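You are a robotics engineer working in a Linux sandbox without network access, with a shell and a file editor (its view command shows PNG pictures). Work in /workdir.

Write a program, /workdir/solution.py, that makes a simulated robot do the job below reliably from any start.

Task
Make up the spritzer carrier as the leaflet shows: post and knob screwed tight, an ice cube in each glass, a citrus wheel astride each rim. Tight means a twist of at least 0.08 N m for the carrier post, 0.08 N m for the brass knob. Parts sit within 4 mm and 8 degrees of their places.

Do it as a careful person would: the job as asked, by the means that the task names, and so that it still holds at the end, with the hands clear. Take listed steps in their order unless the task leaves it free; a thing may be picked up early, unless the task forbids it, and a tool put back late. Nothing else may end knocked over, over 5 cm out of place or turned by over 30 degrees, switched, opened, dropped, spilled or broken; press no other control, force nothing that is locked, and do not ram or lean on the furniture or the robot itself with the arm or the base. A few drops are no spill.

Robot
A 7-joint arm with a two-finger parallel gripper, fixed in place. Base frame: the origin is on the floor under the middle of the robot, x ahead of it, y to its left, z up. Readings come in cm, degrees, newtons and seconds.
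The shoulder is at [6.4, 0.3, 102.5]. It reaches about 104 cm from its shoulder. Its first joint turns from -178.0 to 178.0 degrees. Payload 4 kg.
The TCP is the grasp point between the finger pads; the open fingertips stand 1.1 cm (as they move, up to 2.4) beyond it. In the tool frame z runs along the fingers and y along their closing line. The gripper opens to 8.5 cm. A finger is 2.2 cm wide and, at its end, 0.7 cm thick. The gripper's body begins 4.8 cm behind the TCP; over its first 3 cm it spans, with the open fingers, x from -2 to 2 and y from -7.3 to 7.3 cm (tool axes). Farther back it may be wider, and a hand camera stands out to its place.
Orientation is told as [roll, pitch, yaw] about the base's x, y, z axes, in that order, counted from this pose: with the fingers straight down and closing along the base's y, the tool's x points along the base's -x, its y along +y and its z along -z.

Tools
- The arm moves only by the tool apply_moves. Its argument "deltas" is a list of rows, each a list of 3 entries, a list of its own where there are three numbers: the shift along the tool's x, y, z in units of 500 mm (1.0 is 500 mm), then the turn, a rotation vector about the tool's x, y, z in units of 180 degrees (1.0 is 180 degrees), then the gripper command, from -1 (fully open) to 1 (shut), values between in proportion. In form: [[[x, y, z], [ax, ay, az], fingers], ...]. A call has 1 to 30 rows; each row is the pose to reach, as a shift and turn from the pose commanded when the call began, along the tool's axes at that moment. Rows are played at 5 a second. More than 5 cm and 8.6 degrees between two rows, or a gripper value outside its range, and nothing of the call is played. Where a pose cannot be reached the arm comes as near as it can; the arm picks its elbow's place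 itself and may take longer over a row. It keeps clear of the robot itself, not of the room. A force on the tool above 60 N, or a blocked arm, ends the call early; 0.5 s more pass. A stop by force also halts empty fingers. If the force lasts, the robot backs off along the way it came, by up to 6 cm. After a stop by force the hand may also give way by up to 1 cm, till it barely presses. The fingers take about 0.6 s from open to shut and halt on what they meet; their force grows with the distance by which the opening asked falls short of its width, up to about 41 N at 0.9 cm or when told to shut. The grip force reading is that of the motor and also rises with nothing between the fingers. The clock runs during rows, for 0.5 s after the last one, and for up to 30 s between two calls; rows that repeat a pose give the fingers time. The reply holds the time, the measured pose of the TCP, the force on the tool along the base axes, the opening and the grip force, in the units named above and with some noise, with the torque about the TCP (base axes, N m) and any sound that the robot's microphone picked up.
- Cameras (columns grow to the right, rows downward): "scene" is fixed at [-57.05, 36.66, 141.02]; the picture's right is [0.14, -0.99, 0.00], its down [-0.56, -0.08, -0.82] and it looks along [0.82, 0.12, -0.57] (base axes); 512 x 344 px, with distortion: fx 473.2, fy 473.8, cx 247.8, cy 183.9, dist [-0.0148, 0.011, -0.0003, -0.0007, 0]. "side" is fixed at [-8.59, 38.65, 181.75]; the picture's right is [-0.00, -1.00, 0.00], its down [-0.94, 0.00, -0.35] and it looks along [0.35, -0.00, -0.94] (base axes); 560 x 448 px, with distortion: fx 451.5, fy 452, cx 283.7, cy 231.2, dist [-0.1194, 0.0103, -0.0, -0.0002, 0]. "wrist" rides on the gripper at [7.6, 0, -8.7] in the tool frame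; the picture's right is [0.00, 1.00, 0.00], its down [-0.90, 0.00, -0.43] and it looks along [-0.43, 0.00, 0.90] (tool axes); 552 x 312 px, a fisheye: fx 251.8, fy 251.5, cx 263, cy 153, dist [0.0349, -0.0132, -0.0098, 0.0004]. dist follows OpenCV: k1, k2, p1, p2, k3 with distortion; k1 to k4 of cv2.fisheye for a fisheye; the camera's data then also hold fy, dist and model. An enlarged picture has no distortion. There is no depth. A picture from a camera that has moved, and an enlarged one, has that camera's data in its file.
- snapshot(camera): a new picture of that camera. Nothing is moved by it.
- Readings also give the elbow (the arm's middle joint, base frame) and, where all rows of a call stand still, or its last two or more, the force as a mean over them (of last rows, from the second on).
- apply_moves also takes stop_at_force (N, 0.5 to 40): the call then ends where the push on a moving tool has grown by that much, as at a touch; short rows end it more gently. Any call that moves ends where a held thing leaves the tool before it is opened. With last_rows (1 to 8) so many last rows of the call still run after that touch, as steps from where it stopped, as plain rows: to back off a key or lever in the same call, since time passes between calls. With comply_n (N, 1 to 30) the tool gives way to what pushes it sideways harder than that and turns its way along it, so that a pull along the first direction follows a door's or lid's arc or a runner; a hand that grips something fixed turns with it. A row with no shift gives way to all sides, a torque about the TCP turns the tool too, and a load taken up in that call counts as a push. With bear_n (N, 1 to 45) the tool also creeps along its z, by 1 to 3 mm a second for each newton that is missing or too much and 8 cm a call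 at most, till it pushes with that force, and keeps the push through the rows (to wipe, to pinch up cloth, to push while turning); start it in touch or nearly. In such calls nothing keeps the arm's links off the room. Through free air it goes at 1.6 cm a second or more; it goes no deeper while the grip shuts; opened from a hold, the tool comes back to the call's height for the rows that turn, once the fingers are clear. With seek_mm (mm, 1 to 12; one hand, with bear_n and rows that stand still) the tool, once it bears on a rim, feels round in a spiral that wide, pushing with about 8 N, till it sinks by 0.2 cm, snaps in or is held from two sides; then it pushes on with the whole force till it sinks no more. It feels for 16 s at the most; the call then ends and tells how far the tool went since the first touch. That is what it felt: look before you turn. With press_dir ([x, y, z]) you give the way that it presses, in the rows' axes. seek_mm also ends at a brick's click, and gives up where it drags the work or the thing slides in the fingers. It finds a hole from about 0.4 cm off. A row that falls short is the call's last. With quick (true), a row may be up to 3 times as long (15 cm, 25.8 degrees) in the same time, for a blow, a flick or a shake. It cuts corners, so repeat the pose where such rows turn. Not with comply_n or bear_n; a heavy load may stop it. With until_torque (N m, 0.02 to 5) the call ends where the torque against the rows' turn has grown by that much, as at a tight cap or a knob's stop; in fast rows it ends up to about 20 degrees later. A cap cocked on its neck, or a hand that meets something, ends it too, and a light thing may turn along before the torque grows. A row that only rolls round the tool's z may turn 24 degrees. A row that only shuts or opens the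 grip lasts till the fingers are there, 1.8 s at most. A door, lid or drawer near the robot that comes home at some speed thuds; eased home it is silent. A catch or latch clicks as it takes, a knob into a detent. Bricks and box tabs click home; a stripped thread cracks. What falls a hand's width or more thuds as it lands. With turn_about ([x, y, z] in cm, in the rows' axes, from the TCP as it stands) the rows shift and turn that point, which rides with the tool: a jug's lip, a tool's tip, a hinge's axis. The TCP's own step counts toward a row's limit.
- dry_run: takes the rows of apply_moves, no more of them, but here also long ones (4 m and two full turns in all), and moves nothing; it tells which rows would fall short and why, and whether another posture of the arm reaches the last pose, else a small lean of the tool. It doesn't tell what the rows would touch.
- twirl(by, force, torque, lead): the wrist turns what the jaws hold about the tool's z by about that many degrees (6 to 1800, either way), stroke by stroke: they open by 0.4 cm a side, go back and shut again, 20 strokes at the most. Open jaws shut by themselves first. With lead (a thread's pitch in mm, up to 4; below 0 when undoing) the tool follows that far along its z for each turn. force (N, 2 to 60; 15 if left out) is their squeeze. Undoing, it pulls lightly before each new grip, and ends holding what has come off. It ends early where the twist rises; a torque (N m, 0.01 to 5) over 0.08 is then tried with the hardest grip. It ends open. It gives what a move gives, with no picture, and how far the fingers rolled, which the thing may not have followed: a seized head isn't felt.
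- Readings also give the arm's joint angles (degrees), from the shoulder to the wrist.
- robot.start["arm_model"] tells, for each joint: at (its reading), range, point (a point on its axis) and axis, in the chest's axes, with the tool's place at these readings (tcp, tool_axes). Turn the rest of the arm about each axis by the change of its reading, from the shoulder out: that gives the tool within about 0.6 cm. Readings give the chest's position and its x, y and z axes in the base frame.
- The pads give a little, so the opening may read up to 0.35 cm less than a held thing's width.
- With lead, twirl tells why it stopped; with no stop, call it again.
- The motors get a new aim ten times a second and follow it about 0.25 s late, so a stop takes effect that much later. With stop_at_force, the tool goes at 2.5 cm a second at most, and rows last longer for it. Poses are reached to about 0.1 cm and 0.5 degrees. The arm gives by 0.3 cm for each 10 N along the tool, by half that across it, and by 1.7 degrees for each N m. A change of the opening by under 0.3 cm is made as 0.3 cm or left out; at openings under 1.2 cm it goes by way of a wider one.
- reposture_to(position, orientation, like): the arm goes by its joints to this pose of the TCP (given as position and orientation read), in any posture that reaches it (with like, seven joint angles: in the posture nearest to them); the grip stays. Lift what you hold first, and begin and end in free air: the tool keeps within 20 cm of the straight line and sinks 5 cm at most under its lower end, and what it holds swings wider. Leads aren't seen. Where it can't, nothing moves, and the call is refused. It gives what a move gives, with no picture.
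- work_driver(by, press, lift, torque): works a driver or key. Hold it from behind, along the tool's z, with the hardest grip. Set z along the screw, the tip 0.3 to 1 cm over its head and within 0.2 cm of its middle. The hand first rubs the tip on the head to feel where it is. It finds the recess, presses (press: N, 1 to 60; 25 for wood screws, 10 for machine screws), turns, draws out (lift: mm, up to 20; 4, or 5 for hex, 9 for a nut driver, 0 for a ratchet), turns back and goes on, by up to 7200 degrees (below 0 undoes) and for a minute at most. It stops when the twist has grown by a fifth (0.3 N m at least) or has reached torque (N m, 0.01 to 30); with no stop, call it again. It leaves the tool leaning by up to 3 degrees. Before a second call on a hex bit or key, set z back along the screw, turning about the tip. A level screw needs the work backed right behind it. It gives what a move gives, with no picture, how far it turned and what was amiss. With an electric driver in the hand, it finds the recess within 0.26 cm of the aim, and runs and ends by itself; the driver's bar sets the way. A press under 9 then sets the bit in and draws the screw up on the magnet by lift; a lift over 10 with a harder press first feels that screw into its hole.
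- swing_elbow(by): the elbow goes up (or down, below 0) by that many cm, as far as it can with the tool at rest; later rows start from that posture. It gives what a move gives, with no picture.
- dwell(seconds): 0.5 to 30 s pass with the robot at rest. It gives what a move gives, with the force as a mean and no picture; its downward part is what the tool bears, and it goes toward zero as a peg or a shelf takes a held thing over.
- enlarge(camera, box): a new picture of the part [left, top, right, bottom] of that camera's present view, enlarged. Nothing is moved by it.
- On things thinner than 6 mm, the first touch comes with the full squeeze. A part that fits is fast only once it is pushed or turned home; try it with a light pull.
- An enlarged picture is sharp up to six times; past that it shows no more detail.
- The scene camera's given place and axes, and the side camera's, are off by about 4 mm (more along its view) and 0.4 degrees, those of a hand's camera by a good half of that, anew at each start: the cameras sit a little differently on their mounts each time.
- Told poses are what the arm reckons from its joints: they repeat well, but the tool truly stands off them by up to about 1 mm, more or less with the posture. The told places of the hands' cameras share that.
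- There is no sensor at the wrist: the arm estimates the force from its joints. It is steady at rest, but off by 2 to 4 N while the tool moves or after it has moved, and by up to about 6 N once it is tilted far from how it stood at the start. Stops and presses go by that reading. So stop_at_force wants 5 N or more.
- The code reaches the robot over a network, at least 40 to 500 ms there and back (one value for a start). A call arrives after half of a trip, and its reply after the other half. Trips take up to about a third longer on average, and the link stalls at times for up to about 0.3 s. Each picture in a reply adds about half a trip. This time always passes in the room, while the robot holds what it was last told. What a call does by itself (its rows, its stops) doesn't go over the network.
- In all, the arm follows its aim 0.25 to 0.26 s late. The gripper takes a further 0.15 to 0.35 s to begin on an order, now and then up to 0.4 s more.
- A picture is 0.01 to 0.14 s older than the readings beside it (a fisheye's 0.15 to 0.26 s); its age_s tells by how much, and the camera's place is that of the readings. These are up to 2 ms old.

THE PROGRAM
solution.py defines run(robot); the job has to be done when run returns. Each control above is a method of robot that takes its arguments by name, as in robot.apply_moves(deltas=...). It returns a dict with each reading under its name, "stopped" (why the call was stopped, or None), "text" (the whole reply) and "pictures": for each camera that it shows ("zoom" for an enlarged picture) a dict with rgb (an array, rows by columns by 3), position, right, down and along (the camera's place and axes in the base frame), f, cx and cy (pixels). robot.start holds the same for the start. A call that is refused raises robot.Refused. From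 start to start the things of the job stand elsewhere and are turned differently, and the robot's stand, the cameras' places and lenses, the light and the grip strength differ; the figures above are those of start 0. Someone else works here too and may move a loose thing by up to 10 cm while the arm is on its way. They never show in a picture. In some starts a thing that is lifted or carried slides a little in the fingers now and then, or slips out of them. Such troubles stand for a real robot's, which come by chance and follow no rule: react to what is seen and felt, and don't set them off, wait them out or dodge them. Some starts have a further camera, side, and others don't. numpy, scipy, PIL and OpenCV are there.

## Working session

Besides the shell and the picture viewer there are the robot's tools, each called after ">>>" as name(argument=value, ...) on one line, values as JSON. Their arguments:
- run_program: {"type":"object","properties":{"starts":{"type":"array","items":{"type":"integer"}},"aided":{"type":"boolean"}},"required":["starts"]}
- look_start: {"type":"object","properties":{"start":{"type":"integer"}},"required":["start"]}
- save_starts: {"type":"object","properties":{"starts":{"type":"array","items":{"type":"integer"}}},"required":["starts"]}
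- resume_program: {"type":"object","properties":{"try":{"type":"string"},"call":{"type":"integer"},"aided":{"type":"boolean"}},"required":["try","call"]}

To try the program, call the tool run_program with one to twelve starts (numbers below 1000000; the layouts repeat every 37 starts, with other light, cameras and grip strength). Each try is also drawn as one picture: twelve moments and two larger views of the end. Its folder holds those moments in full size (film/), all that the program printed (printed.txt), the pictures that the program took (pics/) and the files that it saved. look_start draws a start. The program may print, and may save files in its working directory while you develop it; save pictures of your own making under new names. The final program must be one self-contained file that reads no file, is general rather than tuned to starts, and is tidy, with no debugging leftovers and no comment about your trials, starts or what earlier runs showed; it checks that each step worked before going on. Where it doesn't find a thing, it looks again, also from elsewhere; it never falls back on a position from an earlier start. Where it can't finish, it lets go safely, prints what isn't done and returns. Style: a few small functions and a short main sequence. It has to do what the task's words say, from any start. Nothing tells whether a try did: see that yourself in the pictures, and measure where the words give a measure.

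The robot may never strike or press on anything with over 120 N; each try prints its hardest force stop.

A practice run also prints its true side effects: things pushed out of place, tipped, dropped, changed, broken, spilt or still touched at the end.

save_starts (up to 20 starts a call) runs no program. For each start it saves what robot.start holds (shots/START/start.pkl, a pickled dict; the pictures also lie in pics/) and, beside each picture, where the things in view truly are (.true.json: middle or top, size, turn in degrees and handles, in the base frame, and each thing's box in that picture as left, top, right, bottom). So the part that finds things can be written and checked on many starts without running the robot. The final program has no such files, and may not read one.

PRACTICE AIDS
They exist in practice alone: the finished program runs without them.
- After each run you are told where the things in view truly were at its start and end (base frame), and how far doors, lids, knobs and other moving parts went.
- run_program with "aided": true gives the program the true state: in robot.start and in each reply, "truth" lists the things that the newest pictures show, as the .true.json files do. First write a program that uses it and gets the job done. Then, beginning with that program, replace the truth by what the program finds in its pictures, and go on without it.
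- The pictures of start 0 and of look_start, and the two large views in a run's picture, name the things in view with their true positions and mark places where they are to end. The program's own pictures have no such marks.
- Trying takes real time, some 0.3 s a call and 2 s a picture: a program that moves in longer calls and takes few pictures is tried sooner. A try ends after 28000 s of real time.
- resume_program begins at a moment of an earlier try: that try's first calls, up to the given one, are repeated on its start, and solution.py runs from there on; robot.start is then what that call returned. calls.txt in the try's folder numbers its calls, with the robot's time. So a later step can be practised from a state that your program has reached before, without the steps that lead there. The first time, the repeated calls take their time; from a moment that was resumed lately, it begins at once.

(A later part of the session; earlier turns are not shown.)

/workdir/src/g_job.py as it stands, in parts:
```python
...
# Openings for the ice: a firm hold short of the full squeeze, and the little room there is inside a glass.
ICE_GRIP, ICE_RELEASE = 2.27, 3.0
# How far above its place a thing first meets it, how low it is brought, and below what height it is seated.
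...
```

```bash
cd /workdir; sed -i 's/ICE_GRIP, ICE_RELEASE = 2.27, 3.0/ICE_GRIP, ICE_RELEASE = 2.38, 3.0/' src/g_job.py; ./build.sh; cp -r src tmp/src_105; cat src/d_plan.py
```

```text
1654 final.py


# ---------------------------------------------------------------- reach and clearance

class Kinematics:
    """The arm in its elbow-up posture."""
    LOW = np.array([-100, 0, -1, 16, -150, 18, -162])
    HIGH = np.array([110, 120, 1, 140, 150, 113, 162])

    def __init__(self, start):
        points = np.array(start["arm_model"]["point"])
        self.shoulder = np.array(start["chest position"]) + [points[0, 0], points[0, 1], points[1, 2]]
        self.upper, self.fore = norm(points[3] - points[1]), norm(points[5] - points[3])
        self.hand = norm(start["arm_model"]["tcp"] - points[5])

    def wrist(self, pose):
        return pose[:3, 3] - self.hand * pose[:3, 2] - self.shoulder

    def joints(self, pose):
        wrist = self.wrist(pose)
        span = np.clip(norm(wrist), 15, self.upper + self.fore - 1e-3)
        q1, q2 = bearing(wrist), angle_between(wrist, UP) - corner(self.upper, span, self.fore)
        q4 = 180 - corner(self.upper, self.fore, span)
        m = (turn("z", q1) @ turn("y", q2 + q4)).T[:3, :3] @ pose[:3, :3]
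        return np.array([q1, q2, 0, q4, -bearing(m[:, 2]), angle_between(m[:, 2], UP), -bearing([m[2, 0], -m[2, 1]])])

    def forearm(self, q):
        return (shift(*self.shoulder) @ turn("z", q[0]) @ turn("y", q[1]) @ shift(z=self.upper)
                @ turn("y", q[3]) @ shift(z=self.fore))

    def pose(self, q):
        return self.forearm(q) @ turn("z", -q[4]) @ turn("y", q[5]) @ turn("z", 180 - q[6]) @ shift(z=self.hand)

    def strain(self, pose):
        """Zero for an easy posture, more near a joint's limit, infinite beyond it."""
        q = self.joints(pose)
        room = np.delete(np.minimum(q - self.LOW, self.HIGH - q), 2)
        return np.inf if room.min() < 0 else (np.maximum(1 - room / [10, 12, 8, 20, 8, 25], 0) ** 2).sum()

    def lifted(self, pose, height):
        """The pose raised, and drawn in toward the robot as far as the arm's length demands."""
        pose = raised(pose, height)
        wrist = self.wrist(pose)
        reach = np.sqrt(max((self.upper + self.fore - 1.0) ** 2 - wrist[2] ** 2, 0))
        return shift(*(min(reach - norm(wrist[:2]), 0) * heading(bearing(wrist)))) @ pose

    def column(self, pose, height):
        """The pose and those above it, a row apart; the hand leans away where a joint is at its end."""
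        above = [self.lifted(pose, h) for h in np.linspace(0, height, max(int(height / 2.5 + 1.9), 1))[1:]]
        low, high = np.minimum(self.LOW, self.joints(pose)), np.maximum(self.HIGH, self.joints(pose))
        return [pose] + [self.pose(np.clip(self.joints(p), low, high)) for p in above]

    def between(self, start, goal):
        """Poses from start to goal along a straight line in the joints, each a row apart."""
        a, b = self.joints(start), self.joints(goal)
        fine = [self.pose(a + (b - a) * t) for t in np.linspace(0, 1, 9)]
        steps = abs(np.array([difference(p, q) for p, q in zip(fine, fine[1:])]))
        count = int(8 * max(norm(steps[:, :3], axis=1).max() / 4, norm(steps[:, 3:], axis=1).max() / 7)) + 1
        return [self.pose(a + (b - a) * k / count) for k in range(1, count)] + [goal]


@cache
def hand_boxes(gap):
    """The hand's half at y > 0 as boxes (x, y and z ranges) in the tool frame."""
    y, z = gap / 2, finger_tip(gap)
    link = np.linspace((y + 3.1, z - 4.6), (6.1 + 0.08 * gap, -5.8 - 0.28 * gap), 4)
    return np.array([[(-1.1, 1.1), (y, y + 0.7), (z - 3.8, z)],
                     [(-0.8, 0.8), (y, y + 1.3), (z - 3.8, z - 0.7)],
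                     [(-2.0, 2.0), (y, y + 2.0), (-8.3, z - 3.7)],
                     *([(-1.4, 1.4), (y, out), (low - 1.4, low)] for out, low in link),
                     [(-2.0, 2.0), (-4.0, 4.0), (-10.0, -6.0)],
                     [(-5.6, -3.3), (-1.8, 1.8), (-12.0, -8.2)],
                     [(3.5, 9.8), (-1.6, 1.6), (-12.3, -8.3)],
                     [(3.5, 7.7), (-4.6, 4.6), (-17.5, -13.5)]])


def box_distance(points, boxes):
    beyond = abs(points[:, None] - boxes.mean(axis=2)) - np.ptp(boxes, axis=2) / 2
    return (norm(np.maximum(beyond, 0), axis=2) + np.minimum(beyond.max(axis=2), 0)).min(initial=np.inf)


def rod_distance(points, radius, low, high):
    beyond = np.c_[np.hypot(points[:, 0], points[:, 1]) - radius, np.maximum(low - points[:, 2], points[:, 2] - high)]
    return (norm(np.maximum(beyond, 0), axis=1) + np.minimum(beyond.max(axis=1), 0)).min(initial=np.inf)


def skin(parts, spacing):
    """Points spread over the surface of a shape."""
    points = []
    for part in parts:
        for triangle in part[ConvexHull(part).simplices]:
            n = int(norm(triangle - np.roll(triangle, 1, axis=0), axis=1).max() / spacing) + 1
            points.append(np.array([(i, j, n - i - j) for i in range(n + 1) for j in range(n + 1 - i)]) / n @ triangle)
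    points = np.vstack(points)
    return points[np.unique(np.round(points / spacing), axis=0, return_index=True)[1]]


SKINS = {kind: skin(parts, {"leaflet": 2.0, "dish": 1.2}.get(kind, 0.7))
         for kind, parts in SHAPES.items()}


class Space:
    """What stands on the table, as the arm has to keep clear of it."""

    def __init__(self, kinematics, things):
        self.arm = kinematics
        self.points = np.vstack([apply(thing.pose, SKINS[thing.kind]) for thing in things])
        self.tree = KDTree(self.points)

    def clearance(self, pose, gap, load=None):
        """The least distance of hand, forearm and load (points in the tool frame) from the things."""
        points = apply(inv(pose), self.points)
        tall = self.points[self.points[:, 2] > TABLE + 12]
        least = min(rod_distance(points, 3.75, -14, -8.3), rod_distance(points, 4.7, -self.arm.hand - 5, -14),
                    rod_distance(apply(inv(self.arm.forearm(self.arm.joints(pose))), tall), 6.5, -self.arm.fore, 5))
        points = points[norm(points - [0, 0, -4], axis=1) < 21]
        if load is not None:
            least = min(least, self.tree.query(apply(pose, load), distance_upper_bound=4)[0].min() - 0.5)
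        points[:, 1] = abs(points[:, 1])
        return min(least, box_distance(points, hand_boxes(gap)))

    def cost(self, poses, gap, load=None):
        """How ill the hand fits at these poses, of which the first is the lowest; infinite where it doesn't."""
        strain = max(self.arm.strain(pose) for pose in poses)
        if strain == np.inf or lowest(poses[0], gap) < TABLE + 0.15:
            return np.inf
        least = min(self.clearance(pose, gap, load if k > 1 else None) for k, pose in enumerate(poses))
        return np.inf if least < 0.25 else strain + 2 * max(1 / least - 0.4, 0)

    def route(self, start, goal, gap, load=None):
        """The poses that lead up and over the things, and those that lead down again. A load is carried low."""
        routes = []
        for level in (10.5, 13, 16.5) * (load is not None) + (21.5, 26, 31):
            up, down = (self.arm.column(pose, TABLE + level - lowest(pose, gap, load)) for pose in (start, goal))
            over = self.arm.between(up[-1], down[-1])
            room = min(min(self.clearance(pose, gap, load), lowest(pose, gap, load) - TABLE - 7) for pose in over)
            routes.append((room, up[1:] + over, down[-2::-1]))
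            if room > 2.5:
                break
        room, over, down = max(routes, key=lambda route: route[0])
        if room < 0.8:
            raise Trouble("no clear way for the arm")
        return over, down


def lowest(pose, gap, load=None):
    corners = np.vstack([box(*ranges) for ranges in hand_boxes(gap)])
    points = [corners, corners * [1, -1, 1], rings((4.7, -14), (4.7, -36), n=12)] + ([] if load is None else [load])
    return apply(pose, np.vstack(points))[:, 2].min()


# ---------------------------------------------------------------- grasps

class Grasp(namedtuple("Grasp", "height bite width loose lean cost final twist roll", defaults=(0, 0, True, 0, 0))):
    """A way to hold a thing: where on its axis, how far the finger tips reach past that, its width there,
    the opening that frees it, the fingers' lean against its axis, their twist about it and their own roll.
    Only a final grasp puts a thing into its place; the others set it up or bring it within reach."""

    @property
    def tool(self):
        """The tool's pose in the thing's frame."""
        axes = hand(self.twist, self.lean) @ turn("z", self.roll)
        return shift(z=self.height) @ axes @ shift(z=self.bite - finger_tip(self.width))


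def leaning(height, bite, width, loose, leans, **more):
    return [Grasp(height, bite, width, loose, lean, min(abs(lean) / 12, 3), **more) for lean in leans]


def across_flat_wheel(lean):
    """The fingers span the wheel, with their lower corners just off the table and a little past the hub."""
    sin, cos = abs(np.sin(np.radians(lean))), np.cos(np.radians(lean))
    bite = (0.2 - 1.1 * cos) / sin
    return Grasp(bite * cos - 0.8 * sin, bite, 4.76, 5.8, lean, 3, False, 90)


FROM_ABOVE = {"post": Grasp(11.0, 1.7, 2.54, 4.6), "knob": Grasp(2.2, 1.2, 3.74, 5.6)}
GRASPS = {
    "post": [Grasp(height, bite, width, width + 1.1, lean * sign, cost, final=sign < 0)
             for height, bite, width, cost, leans in ((6.5, 0.5, 1.76, 0, (50, 60, 42, 70, 80, 90)),
                                                      (10.8, 0.5, 2.54, 1, (50, 70, 90)), (4.2, 0.5, 1.76, 1, (70, 90)),
                                                      (6.5, 0.25, 1.76, 2, (90,)))
             for lean in leans for sign in (1, -1)] + [FROM_ABOVE["post"]]
            + [Grasp(height, 0.4, width, width + 0.8, lean, 5, False)
               for height, width in ((0.7, 2.96), (3.2, 1.76), (11.6, 2.54)) for lean in (90, 70, -70)],
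    "knob": [FROM_ABOVE["knob"]] + leaning(2.2, 0.7, 3.74, 4.8, (10, 20, 30, 40, 55, 70, -40, -55, -70), final=False)
            + [Grasp(1.65, 0.3, 3.3, 4.2, 90, 6, False, roll=roll) for roll in (90, -90)]
            + [Grasp(0.3, 0.3, 2.36, 3.2, lean, 5, False) for lean in (90, -90)],
    "glass": leaning(6.7, 1.7, 5.8, 7.6, (0, 5, 10, 20, 30, 40))
             + leaning(5.8, 1.0, 5.8, 7.0, (55, 70, 88, -55, -70, -88), final=False),
    "cube": leaning(2.35, 0.45, 2.8, 4.2, (0, 5, -5, 10, -10, 16)),
    "wheel": leaning(1.6, 0.6, 0.8, 2.6, (0, 5, 10, -8, 16, -16, 22))
             + leaning(1.2, 0.5, 0.8, 2.6, (35, -35, 55, -55), final=False)
             + [across_flat_wheel(lean) for lean in (50, -50, 62, -62, 74, -74)]
             + [Grasp(0, 0.2, 4.76, 5.8, lean, 5, False, 90, roll) for lean in (90, -90) for roll in range(0, 360, 20)],
}
# A lean brings the camera over the held glass's mouth.
LOOKING_IN = [Grasp(6.7, 1.7, 5.8, 7.6, lean, cost) for lean, cost in ((15, 0), (20, 0.5), (10, 1), (5, 4), (0, 5))]
SYMMETRY = {"carrier": 90, "post": 10, "knob": 15, "glass": 5, "cube": 90, "wheel": 180}
STAND_OFF, DETOUR_COST, GOOD_ENOUGH = 9.0, 1.0, 4.0
Plan = namedtuple("Plan", "cost grasp source target")
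NO_PLAN = Plan(np.inf, None, None, None)


def cheaper(*plans):
    return min(plans, key=lambda plan: plan.cost)


def best_spin(space, kind, pose, grasp, picking=False):
    """Of the thing's turns about its axis that make no difference, the one that suits the grasp best."""
    load = apply(inv(grasp.tool), SKINS[kind])
    best = np.inf, None
    for spin in range(0, 360, SYMMETRY[kind]):
        spun = pose @ turn("z", spin)
        tool = spun @ grasp.tool
        slant = (angle_between(tool[:3, 2], -UP) / 45) ** 2 + 3 * abs(tool[2, 1])
        if slant + space.arm.strain(tool) < best[0]:
            poses = [tool] + [space.arm.lifted(tool, h) for h in (3, 7, 12, 18)]
            cost = space.cost(poses, grasp.loose, load)
            if picking and slant + cost < best[0]:
                cost = max(cost, space.cost([tool @ shift(z=-d) for d in (2, 5, STAND_OFF)], grasp.loose))
            best = min(best, (slant + cost, spun), key=lambda item: item[0])
    return best


def free_spots(space, kind, area, rest, yaws):
    """Resting poses inside the area's outline that leave room round the thing, handiest first."""
    grid = level_grid(area.mean(axis=0), 50, 0.0, 2.0).reshape(-1, 3)
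    grid = grid[outside(area, grid) < -3]
    plan_view, spots = KDTree(space.points[:, :2]), []
    for point in grid:
        outward = point - space.arm.shoulder
        for yaw in yaws:
            pose = shift(*point[:2], TABLE) @ turn("z", bearing(-outward) + yaw) @ rest
            room = plan_view.query(apply(pose, SKINS[kind][::5])[:, :2])[0].min()
            if room > 1.5:
                spots.append((min(room, 7) - abs(norm(outward[:2]) - 56) / 5 - abs(wrap(yaw)) / 120, pose))
    chosen = []
    for _, pose in sorted(spots, key=lambda spot: -spot[0]):
        if not any(norm(pose[:3, 3] - other[:3, 3]) < 5 and near(pose, other, 5, 25) for other in chosen):
            chosen.append(pose)
            yield pose


def rank_grasps(space, kind, pose, grasps, picking=False):
    """The grasps that fit a thing at this pose, as (cost, grasp, its pose for that grasp), cheapest first."""
    ranked = [(cost + grasp.cost, grasp, spun) for grasp in grasps
              for cost, spun in [best_spin(space, kind, pose, grasp, picking)] if cost < np.inf]
    return sorted(ranked, key=lambda item: item[0])


def plan_leg(space, kind, picks, target):
    """The cheapest of the ranked picks that also puts the thing down at the target."""
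    best = NO_PLAN
    for cost, grasp, source in picks:
        if cost < best.cost:
            more, spun = best_spin(space, kind, target, grasp)
            best = cheaper(best, Plan(cost + more, grasp, source, spun))
    return best


def plan_move(space, kind, source, target, area):
    """The next leg of a thing's way to the target: straight there, or to a spot where it is taken anew."""
    picks = rank_grasps(space, kind, source, GRASPS[kind], picking=True)
    best = plan_leg(space, kind, [pick for pick in picks if pick[1].final], target)
    if not picks or best.cost < (np.inf if kind in ("cube", "wheel") else GOOD_ENOUGH):
        return best
    places = rank_grasps(space, kind, target, [grasp for grasp in GRASPS[kind] if grasp.final])[:5]
    yaws = (0, 35, -35, 70, -70) if kind in ("post", "wheel") else (0,)
    for spot in islice(free_spots(space, kind, area, ON_TABLE[kind][0].rest, yaws), 40 if places else 0):
        rest = DETOUR_COST + min(cost + best_spin(space, kind, spot, grasp, True)[0] for cost, grasp, _ in places)
        if rest + picks[0][0] < best.cost:
            first = plan_leg(space, kind, picks[:5], spot)
            best = cheaper(best, first._replace(cost=first.cost + rest))
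        if best.cost < DETOUR_COST + places[0][0] + picks[0][0] + 2:
            break
    return best


def plan_shift(space, kind, source, area, rest, suits):
    """A plan that lays a thing down, resting as it does now, at a free spot that suits."""
    picks = rank_grasps(space, kind, source, GRASPS[kind], picking=True)[:5]
    yaws = range(0, 360, 45) if rest[2, 2] < 0.9 else (0,)
    for spot in islice(free_spots(space, kind, area, rest, yaws), 24 if picks else 0):
        plan = plan_leg(space, kind, picks, spot)
        if plan.grasp and suits(spot):
            return plan
    return NO_PLAN


def plan_drag(space, thing, area):
    """The shut fingers' pose on a thing's top, and a step that draws it to where it lies freer and handier."""
    points = apply(thing.pose, SKINS[thing.kind])
    top = points[points[:, 2] > points[:, 2].max() - 0.15].mean(axis=0)

    def merit(step):
        room = sum(min(space.tree.query(points + share * step)[0].min(), 5) for share in (0.15, 0.3, 0.6, 1))
        return room - abs(norm((top + step - space.arm.shoulder)[:2]) - 56) / 2 - max(outside(area, top + step), 0)

    tools = [shift(*top) @ hand(side, lean) @ shift(aside, 0, -finger_tip(0)) for side in range(0, 360, 15)
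             for lean, aside in ((0, 0), (0, 0.7), (0, -0.7), (15, 0.7), (30, 0.7), (45, 0.7), (-15, -0.7))]
    for step in sorted((6 * heading(way) for way in range(0, 360, 15)), key=merit, reverse=True)[:6]:
        costs = [space.cost([shift(*share * step) @ space.arm.lifted(tool, height) for height in (0, 4, 10)
                             for share in (0, 0.5, 1)], 0) + norm(tool[:2, 3] - top[:2]) / 4 for tool in tools]
        if min(costs) < np.inf:
            return tools[np.argmin(costs)], step
    raise Trouble(f"the {thing.kind} is out of reach")


def plan_handling(space, glass, grasps, motion):
    """The cheapest grasp on a standing glass that leaves room for a motion, which maps the tool's pose to a path."""
    best = NO_PLAN
    for grasp, spin in product(grasps, range(0, 360, 5)):
        spun = glass @ turn("z", spin)
        tool = spun @ grasp.tool
        if grasp.cost + space.cost([tool], grasp.loose) < best.cost:
            path = [tool, *motion(tool)]
            path += [space.arm.lifted(pose, height) for pose in (tool, path[-1]) for height in (3, 8)]
            best = cheaper(best, Plan(grasp.cost + space.cost(path, grasp.loose), grasp, spun, spun))
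    return best
```

>>> run_program(starts=[25,250,251,252,253,254,255,256,257,258,259,260])

```text
start 25: the program ran to its end; ended at 1092 s after 369 calls; force stops 0; side effects: none; picture: runs/105_start25/film.png
truly, at the start (base frame, cm): spritzer carrier middle [47.6, 36.4, 76.0], turned -45.0 degrees; spritzer glass middle [23.1, 51.5, 78.2], turned 135.0 degrees; berry ice cube middle [58.7, 14.1, 75.9], turned -41.0 degrees; lime wheel middle [68.1, 35.1, 76.9], turned 27.0 degrees; spritzer glass middle [13.0, 59.5, 78.2], turned -130.0 degrees; berry ice cube middle [63.6, 10.7, 75.9], turned -37.0 degrees; lemon wheel middle [70.5, 30.4, 76.9], turned 27.0 degrees; spritzer glass middle [38.1, 61.8, 78.2], turned 43.0 degrees; berry ice cube middle [62.1, 19.0, 75.9], turned -33.0 degrees; lime wheel middle [72.9, 25.8, 76.9], turned 27.0 degrees; spritzer glass middle [35.5, 74.7, 78.2], turned -122.0 degrees; berry ice cube middle [67.0, 15.6, 75.9], turned -29.0 degrees; lemon wheel middle [75.3, 21.2, 76.9], turned 27.0 degrees; carrier post middle [58.9, 46.7, 75.4], turned 124.0 degrees; brass knob middle [39.9, 53.1, 75.6], turned -166.0 degrees; ice dish middle [62.9, 14.9, 74.6], turned -35.0 degrees
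truly, at the end (base frame, cm): spritzer carrier middle [47.6, 36.4, 76.0], turned -46.0 degrees; spritzer glass middle [55.2, 36.2, 79.4], turned -91.0 degrees; berry ice cube middle [47.5, 28.7, 77.5], turned 46.0 degrees; lime wheel middle [57.9, 36.2, 83.0], turned -1.0 degrees; spritzer glass middle [47.7, 44.0, 79.4], turned -175.0 degrees; berry ice cube middle [47.6, 43.9, 77.5], turned -136.0 degrees; lemon wheel middle [47.6, 46.6, 83.0], turned 89.0 degrees; spritzer glass middle [47.5, 28.6, 79.4], turned 116.0 degrees; berry ice cube middle [40.0, 36.5, 77.5], turned -136.0 degrees; lime wheel middle [37.2, 36.4, 83.0], turned 179.0 degrees; spritzer glass middle [40.0, 36.6, 79.4], turned 131.0 degrees; berry ice cube middle [55.1, 36.3, 77.5], turned 49.0 degrees; lemon wheel middle [47.6, 25.9, 83.0], turned -91.0 degrees; carrier post middle [47.6, 36.4, 83.6], turned 145.0 degrees; brass knob middle [47.6, 36.4, 91.0], turned -123.0 degrees; leaflet middle [64.3, 61.1, 87.3], turned -45.0 degrees
14 done 701 s  ['centre_ice', 'centre_ice'] c 0.07/2 c 0.09/1 c 0.11/5 c 0.11/-1 w 0.05/0 w 0.13/0 w 0.04/0 w 0.09/-0

start 250: the program ran to its end; ended at 1457 s after 517 calls; force stops 0; side effects: none; picture: runs/105_start250/film.png
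truly, at the start (base frame, cm): spritzer carrier middle [43.7, 40.2, 76.0], turned -44.0 degrees; spritzer glass middle [36.3, 58.4, 78.2], turned 50.0 degrees; berry ice cube middle [47.7, 14.6, 75.9], turned -50.0 degrees; lime wheel middle [62.0, 26.4, 76.9], turned 50.0 degrees; spritzer glass middle [12.2, 57.6, 78.2], turned -34.0 degrees; berry ice cube middle [52.0, 10.4, 75.9], turned -46.0 degrees; lemon wheel middle [66.0, 23.0, 76.9], turned 50.0 degrees; spritzer glass middle [32.7, 29.0, 78.2], turned 6.0 degrees; berry ice cube middle [51.9, 18.9, 75.9], turned -42.0 degrees; lime wheel middle [69.9, 19.7, 76.9], turned 50.0 degrees; spritzer glass middle [26.0, 65.2, 78.2], turned 111.0 degrees; berry ice cube middle [56.2, 14.7, 75.9], turned -38.0 degrees; lemon wheel middle [73.9, 16.3, 76.9], turned 50.0 degrees; carrier post middle [27.2, 43.5, 75.4], turned 45.0 degrees; brass knob middle [24.0, 55.3, 75.6], turned 77.0 degrees; ice dish middle [52.0, 14.7, 74.6], turned -44.0 degrees
truly, at the end (base frame, cm): spritzer carrier middle [43.7, 40.2, 76.0], turned -46.0 degrees; spritzer glass middle [36.2, 40.2, 79.4], turned 5.0 degrees; berry ice cube middle [43.7, 32.5, 77.5], turned 42.0 degrees; lime wheel middle [54.0, 40.0, 83.0], turned -1.0 degrees; spritzer glass middle [43.8, 47.7, 79.4], turned -80.0 degrees; berry ice cube middle [51.4, 40.1, 77.5], turned -48.0 degrees; lemon wheel middle [43.8, 50.5, 83.0], turned 89.0 degrees; spritzer glass middle [51.3, 40.1, 79.4], turned 50.0 degrees; berry ice cube middle [36.0, 40.3, 77.5], turned 45.0 degrees; lime wheel middle [33.4, 40.3, 83.0], turned 179.0 degrees; spritzer glass middle [43.6, 32.5, 79.4], turned -48.0 degrees; berry ice cube middle [43.9, 47.8, 77.5], turned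 -135.0 degrees; lemon wheel middle [43.6, 29.7, 83.0], turned -91.0 degrees; carrier post middle [43.7, 40.2, 83.6], turned 125.0 degrees; brass knob middle [43.7, 40.2, 91.0], turned 173.0 degrees; leaflet middle [63.5, 59.9, 87.3], turned -38.0 degrees
14 done 998 s  ['glass:line_up the thing has slipped from the fingers', 'glass:sight the glass is no longer where it was', 'glass:sight the glass is no longer where it was', 'drag', 'glass:fill the glass had to be dragged out'] c 0.09/1 c 0.06/-3 c 0.03/-2 c 0.08/0 w 0.06/-0 w 0.05/-0 w 0.05/-0 w 0.07/0

start 251: the program ran to its end; ended at 1144 s after 419 calls; force stops 0; side effects: none; picture: runs/105_start251/film.png
truly, at the start (base frame, cm): spritzer carrier middle [32.8, 42.3, 76.0], turned -40.0 degrees; spritzer glass middle [16.5, 54.2, 78.2], turned -123.0 degrees; berry ice cube middle [44.1, 13.9, 75.9], turned -50.0 degrees; lime wheel middle [54.9, 25.5, 76.9], turned 62.0 degrees; spritzer glass middle [11.9, 45.1, 78.2], turned -34.0 degrees; berry ice cube middle [48.4, 9.7, 75.9], turned -46.0 degrees; lemon wheel middle [59.5, 23.1, 76.9], turned 62.0 degrees; spritzer glass middle [36.6, 23.2, 78.2], turned 33.0 degrees; berry ice cube middle [48.2, 18.2, 75.9], turned -42.0 degrees; lime wheel middle [64.1, 20.7, 76.9], turned 62.0 degrees; spritzer glass middle [16.6, 35.6, 78.2], turned 45.0 degrees; berry ice cube middle [52.5, 14.1, 75.9], turned -38.0 degrees; lemon wheel middle [68.7, 18.2, 76.9], turned 62.0 degrees; carrier post middle [33.2, 68.2, 75.4], turned 31.0 degrees; brass knob middle [3.4, 58.1, 75.6], turned 12.0 degrees; ice dish middle [48.3, 14.0, 74.6], turned -44.0 degrees
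truly, at the end (base frame, cm): spritzer carrier middle [32.8, 42.2, 76.0], turned -44.0 degrees; spritzer glass middle [40.4, 42.3, 79.4], turned -78.0 degrees; berry ice cube middle [32.9, 34.7, 77.5], turned 46.0 degrees; lime wheel middle [43.2, 42.4, 83.0], turned 1.0 degrees; spritzer glass middle [32.7, 49.9, 79.4], turned -58.0 degrees; berry ice cube middle [25.3, 42.1, 77.5], turned -44.0 degrees; lemon wheel middle [32.6, 52.5, 83.0], turned 91.0 degrees; spritzer glass middle [25.3, 42.1, 79.4], turned 163.0 degrees; berry ice cube middle [40.4, 42.4, 77.5], turned -43.0 degrees; lime wheel middle [22.5, 42.1, 83.0], turned -179.0 degrees; spritzer glass middle [32.9, 34.6, 79.4], turned 1.0 degrees; berry ice cube middle [32.6, 49.8, 77.5], turned -136.0 degrees; lemon wheel middle [33.0, 31.8, 83.0], turned -89.0 degrees; carrier post middle [32.8, 42.2, 83.6], turned 135.0 degrees; brass knob middle [32.8, 42.2, 91.0], turned 145.0 degrees; leaflet middle [65.3, 51.9, 87.3], turned -49.0 degrees
14 done 823 s  ['centre_ice', 'centre_ice', 'centre_ice', 'turn_ice'] c 0.09/0 c 0.05/-1 c 0.09/2 c 0.10/-1 w 0.04/1 w 0.08/-0 w 0.06/-0 w 0.08/0

start 252: the program ran to its end; ended at 1068 s after 394 calls; force stops 0; side effects: none; picture: runs/105_start252/film.png
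truly, at the start (base frame, cm): spritzer carrier middle [44.6, 54.1, 76.0], turned 42.0 degrees; spritzer glass middle [33.0, 38.9, 78.2], turned -84.0 degrees; berry ice cube middle [48.5, 27.0, 75.9], turned -75.0 degrees; lime wheel middle [60.8, 41.5, 76.9], turned 36.0 degrees; spritzer glass middle [23.5, 81.5, 78.2], turned -178.0 degrees; berry ice cube middle [50.6, 21.4, 75.9], turned -71.0 degrees; lemon wheel middle [63.8, 37.3, 76.9], turned 36.0 degrees; spritzer glass middle [28.2, 69.0, 78.2], turned -177.0 degrees; berry ice cube middle [54.0, 29.1, 75.9], turned -67.0 degrees; lime wheel middle [66.9, 33.1, 76.9], turned 36.0 degrees; spritzer glass middle [18.0, 66.1, 78.2], turned 53.0 degrees; berry ice cube middle [56.2, 23.5, 75.9], turned -63.0 degrees; lemon wheel middle [69.9, 28.9, 76.9], turned 36.0 degrees; carrier post middle [35.7, 75.1, 75.4], turned 137.0 degrees; brass knob middle [24.0, 47.2, 75.6], turned -166.0 degrees; ice dish middle [52.3, 25.2, 74.6], turned -69.0 degrees
truly, at the end (base frame, cm): spritzer carrier middle [44.5, 54.1, 76.0], turned 34.0 degrees; spritzer glass middle [46.0, 61.7, 79.4], turned -39.0 degrees; berry ice cube middle [37.1, 55.6, 77.5], turned -57.0 degrees; lime wheel middle [42.7, 44.0, 83.0], turned 79.0 degrees; spritzer glass middle [43.1, 46.8, 79.4], turned -150.0 degrees; berry ice cube middle [52.1, 52.7, 77.5], turned -148.0 degrees; lemon wheel middle [54.7, 52.2, 83.0], turned -11.0 degrees; spritzer glass middle [37.1, 55.6, 79.4], turned 102.0 degrees; berry ice cube middle [43.2, 46.8, 77.5], turned 35.0 degrees; lime wheel middle [46.4, 64.4, 83.0], turned 79.0 degrees; spritzer glass middle [52.1, 52.7, 79.4], turned 173.0 degrees; berry ice cube middle [45.9, 61.8, 77.5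], turned -52.0 degrees; lemon wheel middle [34.5, 56.2, 83.0], turned 170.0 degrees; carrier post middle [44.5, 54.1, 83.6], turned 166.0 degrees; brass knob middle [44.5, 54.1, 91.0], turned -37.0 degrees; leaflet middle [60.7, 72.0, 87.3], turned -45.0 degrees
14 done 722 s  ['centre_ice', 'centre_ice', 'centre_ice'] c 0.13/3 c 0.01/-1 c 0.18/-0 c 0.08/-1 w 0.10/0 w 0.11/1 w 0.18/-0 w 0.06/0

start 253: the program ran to its end; ended at 1136 s after 365 calls; force stops 0; side effects: none; picture: runs/105_start253/film.png
truly, at the start (base frame, cm): spritzer carrier middle [35.8, 37.7, 76.0], turned -54.0 degrees; spritzer glass middle [9.8, 47.2, 78.2], turned 100.0 degrees; berry ice cube middle [44.0, 15.7, 75.9], turned -52.0 degrees; lime wheel middle [56.7, 32.3, 76.9], turned 25.0 degrees; spritzer glass middle [23.1, 59.6, 78.2], turned 126.0 degrees; berry ice cube middle [48.2, 11.4, 75.9], turned -48.0 degrees; lemon wheel middle [58.8, 27.6, 76.9], turned 25.0 degrees; spritzer glass middle [2.4, 60.4, 78.2], turned -157.0 degrees; berry ice cube middle [48.3, 19.9, 75.9], turned -44.0 degrees; lime wheel middle [61.0, 22.9, 76.9], turned 25.0 degrees; spritzer glass middle [21.5, 48.1, 78.2], turned 42.0 degrees; berry ice cube middle [52.5, 15.5, 75.9], turned -40.0 degrees; lemon wheel middle [63.2, 18.2, 76.9], turned 25.0 degrees; carrier post middle [17.0, 74.0, 75.4], turned -52.0 degrees; brass knob middle [14.4, 32.4, 75.6], turned -101.0 degrees; ice dish middle [48.2, 15.6, 74.6], turned -46.0 degrees
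truly, at the end (base frame, cm): spritzer carrier middle [35.7, 37.7, 76.0], turned -54.0 degrees; spritzer glass middle [43.3, 36.3, 79.4], turned 46.0 degrees; berry ice cube middle [34.3, 30.4, 77.5], turned -145.0 degrees; lime wheel middle [25.5, 39.2, 83.0], turned 171.0 degrees; spritzer glass middle [34.5, 30.2, 79.4], turned -103.0 degrees; berry ice cube middle [37.0, 45.2, 77.5], turned -145.0 degrees; lemon wheel middle [37.4, 47.9, 83.0], turned 81.0 degrees; spritzer glass middle [28.2, 38.9, 79.4], turned -122.0 degrees; berry ice cube middle [28.2, 38.9, 77.5], turned -54.0 degrees; lime wheel middle [45.9, 36.0, 83.0], turned -10.0 degrees; spritzer glass middle [36.9, 45.2, 79.4], turned 151.0 degrees; berry ice cube middle [43.3, 36.4, 77.5], turned 127.0 degrees; lemon wheel middle [34.0, 27.5, 83.0], turned -100.0 degrees; carrier post middle [35.7, 37.7, 83.6], turned 177.0 degrees; brass knob middle [35.7, 37.7, 91.0], turned 3.0 degrees; leaflet middle [55.7, 57.0, 87.3], turned -45.0 degrees
14 done 745 s  ['centre_ice', 'centre_ice', 'turn_ice', 'turn_ice'] c 0.10/1 c 0.34/-1 c 0.08/2 c 0.05/-1 w 0.12/0 w 0.05/-1 w 0.04/-0 w 0.09/-0

start 254: the program ran to its end; ended at 1036 s after 377 calls; force stops 0; side effects: none; picture: runs/105_start254/film.png
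truly, at the start (base frame, cm): spritzer carrier middle [34.5, 44.2, 76.0], turned -57.0 degrees; spritzer glass middle [25.4, 23.3, 78.2], turned 107.0 degrees; berry ice cube middle [36.6, 15.5, 75.9], turned -56.0 degrees; lime wheel middle [51.0, 33.4, 76.9], turned 44.0 degrees; spritzer glass middle [-2.5, 54.1, 78.2], turned -27.0 degrees; berry ice cube middle [40.4, 10.9, 75.9], turned -52.0 degrees; lemon wheel middle [54.6, 29.7, 76.9], turned 44.0 degrees; spritzer glass middle [5.0, 41.2, 78.2], turned 155.0 degrees; berry ice cube middle [41.2, 19.4, 75.9], turned -48.0 degrees; lime wheel middle [58.3, 25.9, 76.9], turned 44.0 degrees; spritzer glass middle [9.8, 61.9, 78.2], turned -12.0 degrees; berry ice cube middle [45.0, 14.8, 75.9], turned -44.0 degrees; lemon wheel middle [61.9, 22.2, 76.9], turned 44.0 degrees; carrier post middle [12.4, 77.0, 75.4], turned -65.0 degrees; brass knob middle [14.3, 33.5, 75.6], turned -146.0 degrees; ice dish middle [40.8, 15.1, 74.6], turned -50.0 degrees
truly, at the end (base frame, cm): spritzer carrier middle [34.5, 44.2, 76.0], turned -57.0 degrees; spritzer glass middle [33.0, 36.7, 79.4], turned 50.0 degrees; berry ice cube middle [33.0, 36.8, 77.5], turned -56.0 degrees; lime wheel middle [44.6, 42.1, 83.0], turned -12.0 degrees; spritzer glass middle [36.0, 51.6, 79.4], turned -18.0 degrees; berry ice cube middle [27.0, 45.7, 77.5], turned 34.0 degrees; lemon wheel middle [36.5, 54.3, 83.0], turned 78.0 degrees; spritzer glass middle [41.9, 42.7, 79.4], turned -82.0 degrees; berry ice cube middle [41.8, 42.8, 77.5], turned -55.0 degrees; lime wheel middle [24.4, 46.4, 83.0], turned 168.0 degrees; spritzer glass middle [27.1, 45.7, 79.4], turned 22.0 degrees; berry ice cube middle [36.0, 51.6, 77.5],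 turned -146.0 degrees; lemon wheel middle [32.4, 34.1, 83.0], turned 78.0 degrees; carrier post middle [34.5, 44.2, 83.6], turned 157.0 degrees; brass knob middle [34.5, 44.2, 91.0], turned -7.0 degrees; leaflet middle [50.1, 61.4, 87.3], turned -45.0 degrees
14 done 723 s  ['centre_ice', 'turn_ice', 'centre_ice'] c 0.13/2 c 0.07/-0 c 0.30/3 c 0.07/1 w 0.05/-0 w 0.05/0 w 0.09/-0 w 0.09/-0

start 255: the program ran to its end; ended at 1138 s after 423 calls; force stops 0; side effects: none; picture: runs/105_start255/film.png
truly, at the start (base frame, cm): spritzer carrier middle [36.6, 37.6, 76.0], turned -142.0 degrees; spritzer glass middle [7.1, 52.5, 78.2], turned -70.0 degrees; berry ice cube middle [41.3, 15.8, 75.9], turned -49.0 degrees; lime wheel middle [55.7, 32.9, 76.9], turned 38.0 degrees; spritzer glass middle [24.1, 61.8, 78.2], turned -88.0 degrees; berry ice cube middle [45.7, 11.7, 75.9], turned -45.0 degrees; lemon wheel middle [58.9, 28.7, 76.9], turned 38.0 degrees; spritzer glass middle [31.2, 79.3, 78.2], turned -7.0 degrees; berry ice cube middle [45.4, 20.2, 75.9], turned -41.0 degrees; lime wheel middle [62.1, 24.6, 76.9], turned 38.0 degrees; spritzer glass middle [10.5, 67.7, 78.2], turned 9.0 degrees; berry ice cube middle [49.8, 16.1, 75.9], turned -37.0 degrees; lemon wheel middle [65.3, 20.5, 76.9], turned 38.0 degrees; carrier post middle [27.7, 51.2, 75.4], turned -116.0 degrees; brass knob middle [15.7, 41.4, 75.6], turned -8.0 degrees
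truly, at the end (base frame, cm): spritzer carrier middle [36.6, 37.7, 76.0], turned -147.0 degrees; spritzer glass middle [38.2, 45.2, 79.4], turned -71.0 degrees; berry ice cube middle [35.0, 30.2, 77.5], turned -148.0 degrees; lime wheel middle [38.8, 47.9, 83.0], turned 78.0 degrees; spritzer glass middle [44.0, 36.1, 79.4], turned -44.0 degrees; berry ice cube middle [38.2, 45.2, 77.5], turned -146.0 degrees; lemon wheel middle [46.7, 35.5, 83.0], turned -13.0 degrees; spritzer glass middle [35.0, 30.3, 79.4], turned 30.0 degrees; berry ice cube middle [29.1, 39.5, 77.5], turned 33.0 degrees; lime wheel middle [34.4, 27.6, 83.0], turned 77.0 degrees; spritzer glass middle [29.2, 39.4, 79.4], turned 51.0 degrees; berry ice cube middle [44.0, 36.2, 77.5], turned -58.0 degrees; lemon wheel middle [26.6, 40.0, 83.0], turned 168.0 degrees; carrier post middle [36.6, 37.7, 83.6], turned -51.0 degrees; brass knob middle [36.6, 37.7, 91.0], turned 117.0 degrees; leaflet middle [59.0, 60.7, 87.3], turned -46.0 degrees
14 done 759 s  ['seek', 'centre_ice', 'turn_ice', 'centre_ice', 'turn_ice', 'centre_ice', 'turn_ice'] c 0.10/1 c 0.08/1 c 0.11/-0 c 0.11/-0 w 0.08/0 w 0.08/0 w 0.07/0 w 0.08/0

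start 256: the program ran to its end; ended at 1066 s after 390 calls; force stops 0; side effects: none; picture: runs/105_start256/film.png
truly, at the start (base frame, cm): spritzer carrier middle [44.8, 41.4, 76.0], turned -48.0 degrees; spritzer glass middle [32.1, 56.2, 78.2], turned -119.0 degrees; berry ice cube middle [49.4, 16.9, 75.9], turned -61.0 degrees; lime wheel middle [63.2, 32.8, 76.9], turned 28.0 degrees; spritzer glass middle [7.0, 58.7, 78.2], turned 65.0 degrees; berry ice cube middle [52.9, 12.0, 75.9], turned -57.0 degrees; lemon wheel middle [65.6, 28.2, 76.9], turned 28.0 degrees; spritzer glass middle [18.0, 72.9, 78.2], turned 143.0 degrees; berry ice cube middle [54.3, 20.3, 75.9], turned -53.0 degrees; lime wheel middle [68.1, 23.6, 76.9], turned 28.0 degrees; spritzer glass middle [26.1, 30.3, 78.2], turned -57.0 degrees; berry ice cube middle [57.8, 15.4, 75.9], turned -49.0 degrees; lemon wheel middle [70.5, 19.0, 76.9], turned 28.0 degrees; carrier post middle [20.6, 54.6, 75.4], turned 129.0 degrees; brass knob middle [18.1, 42.2, 75.6], turned 42.0 degrees; ice dish middle [53.6, 16.1, 74.6], turned -55.0 degrees
truly, at the end (base frame, cm): spritzer carrier middle [44.8, 41.4, 76.0], turned -48.0 degrees; spritzer glass middle [52.3, 41.0, 79.4], turned 15.0 degrees; berry ice cube middle [52.4, 41.2, 77.5], turned -47.0 degrees; lime wheel middle [55.1, 40.8, 83.0], turned -3.0 degrees; spritzer glass middle [45.2, 48.9, 79.4], turned 155.0 degrees; berry ice cube middle [45.1, 48.9, 77.5], turned -138.0 degrees; lemon wheel middle [45.3, 51.7, 83.0], turned 87.0 degrees; spritzer glass middle [44.5, 33.8, 79.4], turned 100.0 degrees; berry ice cube middle [37.0, 41.8, 77.5], turned -47.0 degrees; lime wheel middle [34.4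, 41.9, 83.0], turned 177.0 degrees; spritzer glass middle [37.1, 41.8, 79.4], turned -104.0 degrees; berry ice cube middle [44.4, 33.8, 77.5], turned -138.0 degrees; lemon wheel middle [44.2, 31.2, 83.0], turned -93.0 degrees; carrier post middle [44.8, 41.4, 83.6], turned -87.0 degrees; brass knob middle [44.8, 41.4, 91.0], turned 169.0 degrees; leaflet middle [55.0, 66.4, 87.3], turned -54.0 degrees
14 done 723 s  ['glass:close_on the glass is not in the fingers', 'centre_ice', 'turn_ice'] c 0.14/1 c 0.07/0 c 0.21/2 c 0.12/0 w 0.12/-0 w 0.12/0 w 0.10/0 w 0.07/0

start 257: the program ran to its end; ended at 980 s after 298 calls; force stops 0; side effects: none; picture: runs/105_start257/film.png
truly, at the start (base frame, cm): spritzer carrier middle [45.3, 45.6, 76.0], turned -136.0 degrees; spritzer glass middle [20.5, 44.3, 78.2], turned 51.0 degrees; berry ice cube middle [50.3, 18.1, 75.9], turned -56.0 degrees; lime wheel middle [63.0, 31.1, 76.9], turned 64.0 degrees; spritzer glass middle [20.6, 66.1, 78.2], turned 56.0 degrees; berry ice cube middle [54.1, 13.5, 75.9], turned -52.0 degrees; lemon wheel middle [67.7, 28.9, 76.9], turned 64.0 degrees; spritzer glass middle [41.1, 71.7, 78.2], turned 37.0 degrees; berry ice cube middle [54.9, 21.9, 75.9], turned -48.0 degrees; lime wheel middle [72.4, 26.6, 76.9], turned 64.0 degrees; spritzer glass middle [26.6, 51.7, 78.2], turned -101.0 degrees; berry ice cube middle [58.7, 17.4, 75.9], turned -44.0 degrees; lemon wheel middle [77.1, 24.4, 76.9], turned 64.0 degrees; carrier post middle [34.5, 31.4, 75.4], turned 105.0 degrees; brass knob middle [31.6, 62.9, 75.6], turned 81.0 degrees; ice dish middle [54.5, 17.7, 74.6], turned -50.0 degrees
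truly, at the end (base frame, cm): spritzer carrier middle [45.2, 45.6, 76.0], turned -142.0 degrees; spritzer glass middle [46.1, 53.2, 79.4], turned 78.0 degrees; berry ice cube middle [37.6, 46.5, 77.5], turned -147.0 degrees; lime wheel middle [46.4, 55.9, 83.0], turned 83.0 degrees; spritzer glass middle [37.6, 46.5, 79.4], turned -11.0 degrees; berry ice cube middle [52.8, 44.8, 77.5], turned -51.0 degrees; lemon wheel middle [55.5, 44.4, 83.0], turned -7.0 degrees; spritzer glass middle [44.3, 38.1, 79.4], turned 116.0 degrees; berry ice cube middle [44.4, 38.2, 77.5], turned -53.0 degrees; lime wheel middle [43.9, 35.4, 83.0], turned 84.0 degrees; spritzer glass middle [52.7, 44.6, 79.4], turned -153.0 degrees; berry ice cube middle [46.2, 53.3, 77.5], turned -147.0 degrees; lemon wheel middle [34.9, 46.9, 83.0], turned -7.0 degrees; carrier post middle [45.2, 45.6, 83.6], turned 138.0 degrees; brass knob middle [45.2, 45.6, 91.0], turned -155.0 degrees; leaflet middle [67.2, 57.3, 87.3], turned -48.0 degrees
14 done 639 s  [] c 0.10/-6 c 0.08/-4 c 0.19/-1 c 0.08/1 w 0.04/-0 w 0.04/-0 w 0.11/1 w 0.02/0

start 258: the program ran to its end; ended at 1058 s after 357 calls; force stops 0; side effects: none; picture: runs/105_start258/film.png
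truly, at the start (base frame, cm): spritzer carrier middle [41.4, 44.7, 76.0], turned -52.0 degrees; spritzer glass middle [12.8, 68.7, 78.2], turned 105.0 degrees; berry ice cube middle [43.5, 17.8, 75.9], turned -52.0 degrees; lime wheel middle [58.8, 32.5, 76.9], turned 34.0 degrees; spritzer glass middle [28.3, 84.8, 78.2], turned 52.0 degrees; berry ice cube middle [47.6, 13.4, 75.9], turned -48.0 degrees; lemon wheel middle [61.7, 28.2, 76.9], turned 34.0 degrees; spritzer glass middle [21.3, 41.9, 78.2], turned 25.0 degrees; berry ice cube middle [47.8, 21.9, 75.9], turned -44.0 degrees; lime wheel middle [64.6, 23.9, 76.9], turned 34.0 degrees; spritzer glass middle [30.6, 66.6, 78.2], turned 135.0 degrees; berry ice cube middle [52.0, 17.5, 75.9], turned -40.0 degrees; lemon wheel middle [67.5, 19.5, 76.9], turned 34.0 degrees; carrier post middle [18.2, 60.9, 75.4], turned 23.0 degrees; brass knob middle [29.1, 55.3, 75.6], turned 99.0 degrees; ice dish middle [47.7, 17.7, 74.6], turned -46.0 degrees
truly, at the end (base frame, cm): spritzer carrier middle [41.3, 44.7, 76.0], turned -58.0 degrees; spritzer glass middle [48.7, 43.0, 79.4], turned 162.0 degrees; berry ice cube middle [39.6, 37.3, 77.5], turned 28.0 degrees; lime wheel middle [51.4, 42.5, 83.0], turned -13.0 degrees; spritzer glass middle [39.6, 37.3, 79.4], turned 85.0 degrees; berry ice cube middle [33.8, 46.3, 77.5], turned -58.0 degrees; lemon wheel middle [43.6, 54.8, 83.0], turned 77.0 degrees; spritzer glass middle [42.9, 52.2, 79.4], turned 57.0 degrees; berry ice cube middle [48.8, 43.0, 77.5], turned -148.0 degrees; lime wheel middle [31.2, 46.9, 83.0], turned 167.0 degrees; spritzer glass middle [33.8, 46.4, 79.4], turned 62.0 degrees; berry ice cube middle [42.9, 52.1, 77.5], turned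 32.0 degrees; lemon wheel middle [39.0, 34.6, 83.0], turned 77.0 degrees; carrier post middle [41.3, 44.7, 83.6], turned -77.0 degrees; brass knob middle [41.3, 44.7, 91.0], turned 137.0 degrees; leaflet middle [54.0, 69.7, 87.3], turned -42.0 degrees
14 done 739 s  ['centre_ice', 'centre_ice'] c 0.13/2 c 0.04/-4 c 0.05/1 c 0.11/0 w 0.08/-0 w 0.01/-0 w 0.06/0 w 0.02/0

start 259: the program ran to its end; ended at 952 s after 341 calls; force stops 0; side effects: none; picture: runs/105_start259/film.png
truly, at the start (base frame, cm): spritzer carrier middle [23.4, 37.8, 76.0], turned -133.0 degrees; spritzer glass middle [-5.1, 58.3, 78.2], turned -19.0 degrees; berry ice cube middle [31.4, 22.4, 75.9], turned -46.0 degrees; lime wheel middle [51.7, 37.3, 76.9], turned 28.0 degrees; spritzer glass middle [8.3, 77.5, 78.2], turned -112.0 degrees; berry ice cube middle [36.0, 18.6, 75.9], turned -42.0 degrees; lemon wheel middle [54.1, 32.6, 76.9], turned 28.0 degrees; spritzer glass middle [15.5, 52.7, 78.2], turned 99.0 degrees; berry ice cube middle [35.2, 27.0, 75.9], turned -38.0 degrees; lime wheel middle [56.5, 28.0, 76.9], turned 28.0 degrees; spritzer glass middle [8.4, 59.4, 78.2], turned -35.0 degrees; berry ice cube middle [39.8, 23.2, 75.9], turned -34.0 degrees; lemon wheel middle [59.0, 23.4, 76.9], turned 28.0 degrees; carrier post middle [35.7, 51.1, 75.4], turned 129.0 degrees; brass knob middle [21.5, 63.2, 75.6], turned -137.0 degrees; ice dish middle [35.6, 22.8, 74.6], turned -40.0 degrees
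truly, at the end (base frame, cm): spritzer carrier middle [23.4, 37.9, 76.0], turned -134.0 degrees; spritzer glass middle [15.8, 37.7, 79.4], turned 124.0 degrees; berry ice cube middle [23.5, 30.4, 77.5], turned -131.0 degrees; lime wheel middle [23.5, 27.5, 83.0], turned 91.0 degrees; spritzer glass middle [23.4, 30.3, 79.4], turned -67.0 degrees; berry ice cube middle [15.9, 37.7, 77.5], turned -44.0 degrees; lemon wheel middle [13.0, 37.7, 83.0], turned -179.0 degrees; spritzer glass middle [23.3, 45.4, 79.4], turned -40.0 degrees; berry ice cube middle [30.9, 37.8, 77.5], turned -47.0 degrees; lime wheel middle [23.2, 48.2, 83.0], turned 91.0 degrees; spritzer glass middle [31.0, 38.0, 79.4], turned -78.0 degrees; berry ice cube middle [23.3, 45.5, 77.5], turned -134.0 degrees; lemon wheel middle [33.6, 37.9, 83.0], turned 1.0 degrees; carrier post middle [23.4, 37.9, 83.6], turned -59.0 degrees; brass knob middle [23.4, 37.9, 91.0], turned 9.0 degrees; ice dish middle [35.6, 22.8, 74.6], turned -40.0 degrees
14 done 625 s  ['centre_ice'] c 0.08/-1 c 0.16/1 c 0.22/4 c 0.19/-2 w 0.06/0 w 0.07/-0 w 0.08/0 w 0.14/0

start 260: the program ran to its end; ended at 1256 s after 441 calls; force stops 0; side effects: none; picture: runs/105_start260/film.png
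truly, at the start (base frame, cm): spritzer carrier middle [42.8, 54.9, 76.0], turned 38.0 degrees; spritzer glass middle [23.5, 45.1, 78.2], turned -132.0 degrees; berry ice cube middle [46.9, 22.7, 75.9], turned -54.0 degrees; lime wheel middle [58.4, 43.8, 76.9], turned 49.0 degrees; spritzer glass middle [11.1, 59.1, 78.2], turned 6.0 degrees; berry ice cube middle [50.9, 18.3, 75.9], turned -50.0 degrees; lemon wheel middle [62.3, 40.4, 76.9], turned 49.0 degrees; spritzer glass middle [24.5, 61.0, 78.2], turned 19.0 degrees; berry ice cube middle [51.4, 26.8, 75.9], turned -46.0 degrees; lime wheel middle [66.3, 37.0, 76.9], turned 49.0 degrees; spritzer glass middle [22.3, 78.5, 78.2], turned -22.0 degrees; berry ice cube middle [55.4, 22.3, 75.9], turned -42.0 degrees; lemon wheel middle [70.2, 33.6, 76.9], turned 49.0 degrees; carrier post middle [15.9, 69.5, 75.4], turned 121.0 degrees; brass knob middle [34.1, 77.0, 75.6], turned -172.0 degrees; ice dish middle [51.1, 22.5, 74.6], turned -48.0 degrees
truly, at the end (base frame, cm): spritzer carrier middle [42.7, 54.9, 76.0], turned 29.0 degrees; spritzer glass middle [44.8, 62.2, 79.4], turned -100.0 degrees; berry ice cube middle [35.5, 56.9, 77.5], turned 26.0 degrees; lime wheel middle [45.5, 64.8, 83.0], turned 74.0 degrees; spritzer glass middle [50.1, 52.8, 79.4], turned 35.0 degrees; berry ice cube middle [50.1, 52.7, 77.5], turned -151.0 degrees; lemon wheel middle [52.7, 52.1, 83.0], turned -16.0 degrees; spritzer glass middle [35.5, 56.9, 79.4], turned 49.0 degrees; berry ice cube middle [40.7, 47.5, 77.5], turned -151.0 degrees; lime wheel middle [39.9, 44.9, 83.0], turned 75.0 degrees; spritzer glass middle [40.6, 47.5, 79.4], turned 38.0 degrees; berry ice cube middle [44.8, 62.3, 77.5], turned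 -61.0 degrees; lemon wheel middle [32.8, 57.6, 83.0], turned 164.0 degrees; carrier post middle [42.7, 54.9, 83.6], turned -91.0 degrees; brass knob middle [42.7, 54.9, 91.0], turned -133.0 degrees; leaflet middle [65.0, 65.8, 87.3], turned -48.0 degrees
14 done 836 s  ['centre_ice', 'turn_ice', 'centre_ice', 'centre_ice', 'centre_ice'] c 0.14/-0 c 0.13/-3 c 0.04/0 c 0.11/0 w 0.05/-0 w 0.03/0 w 0.08/0 w 0.02/0
```

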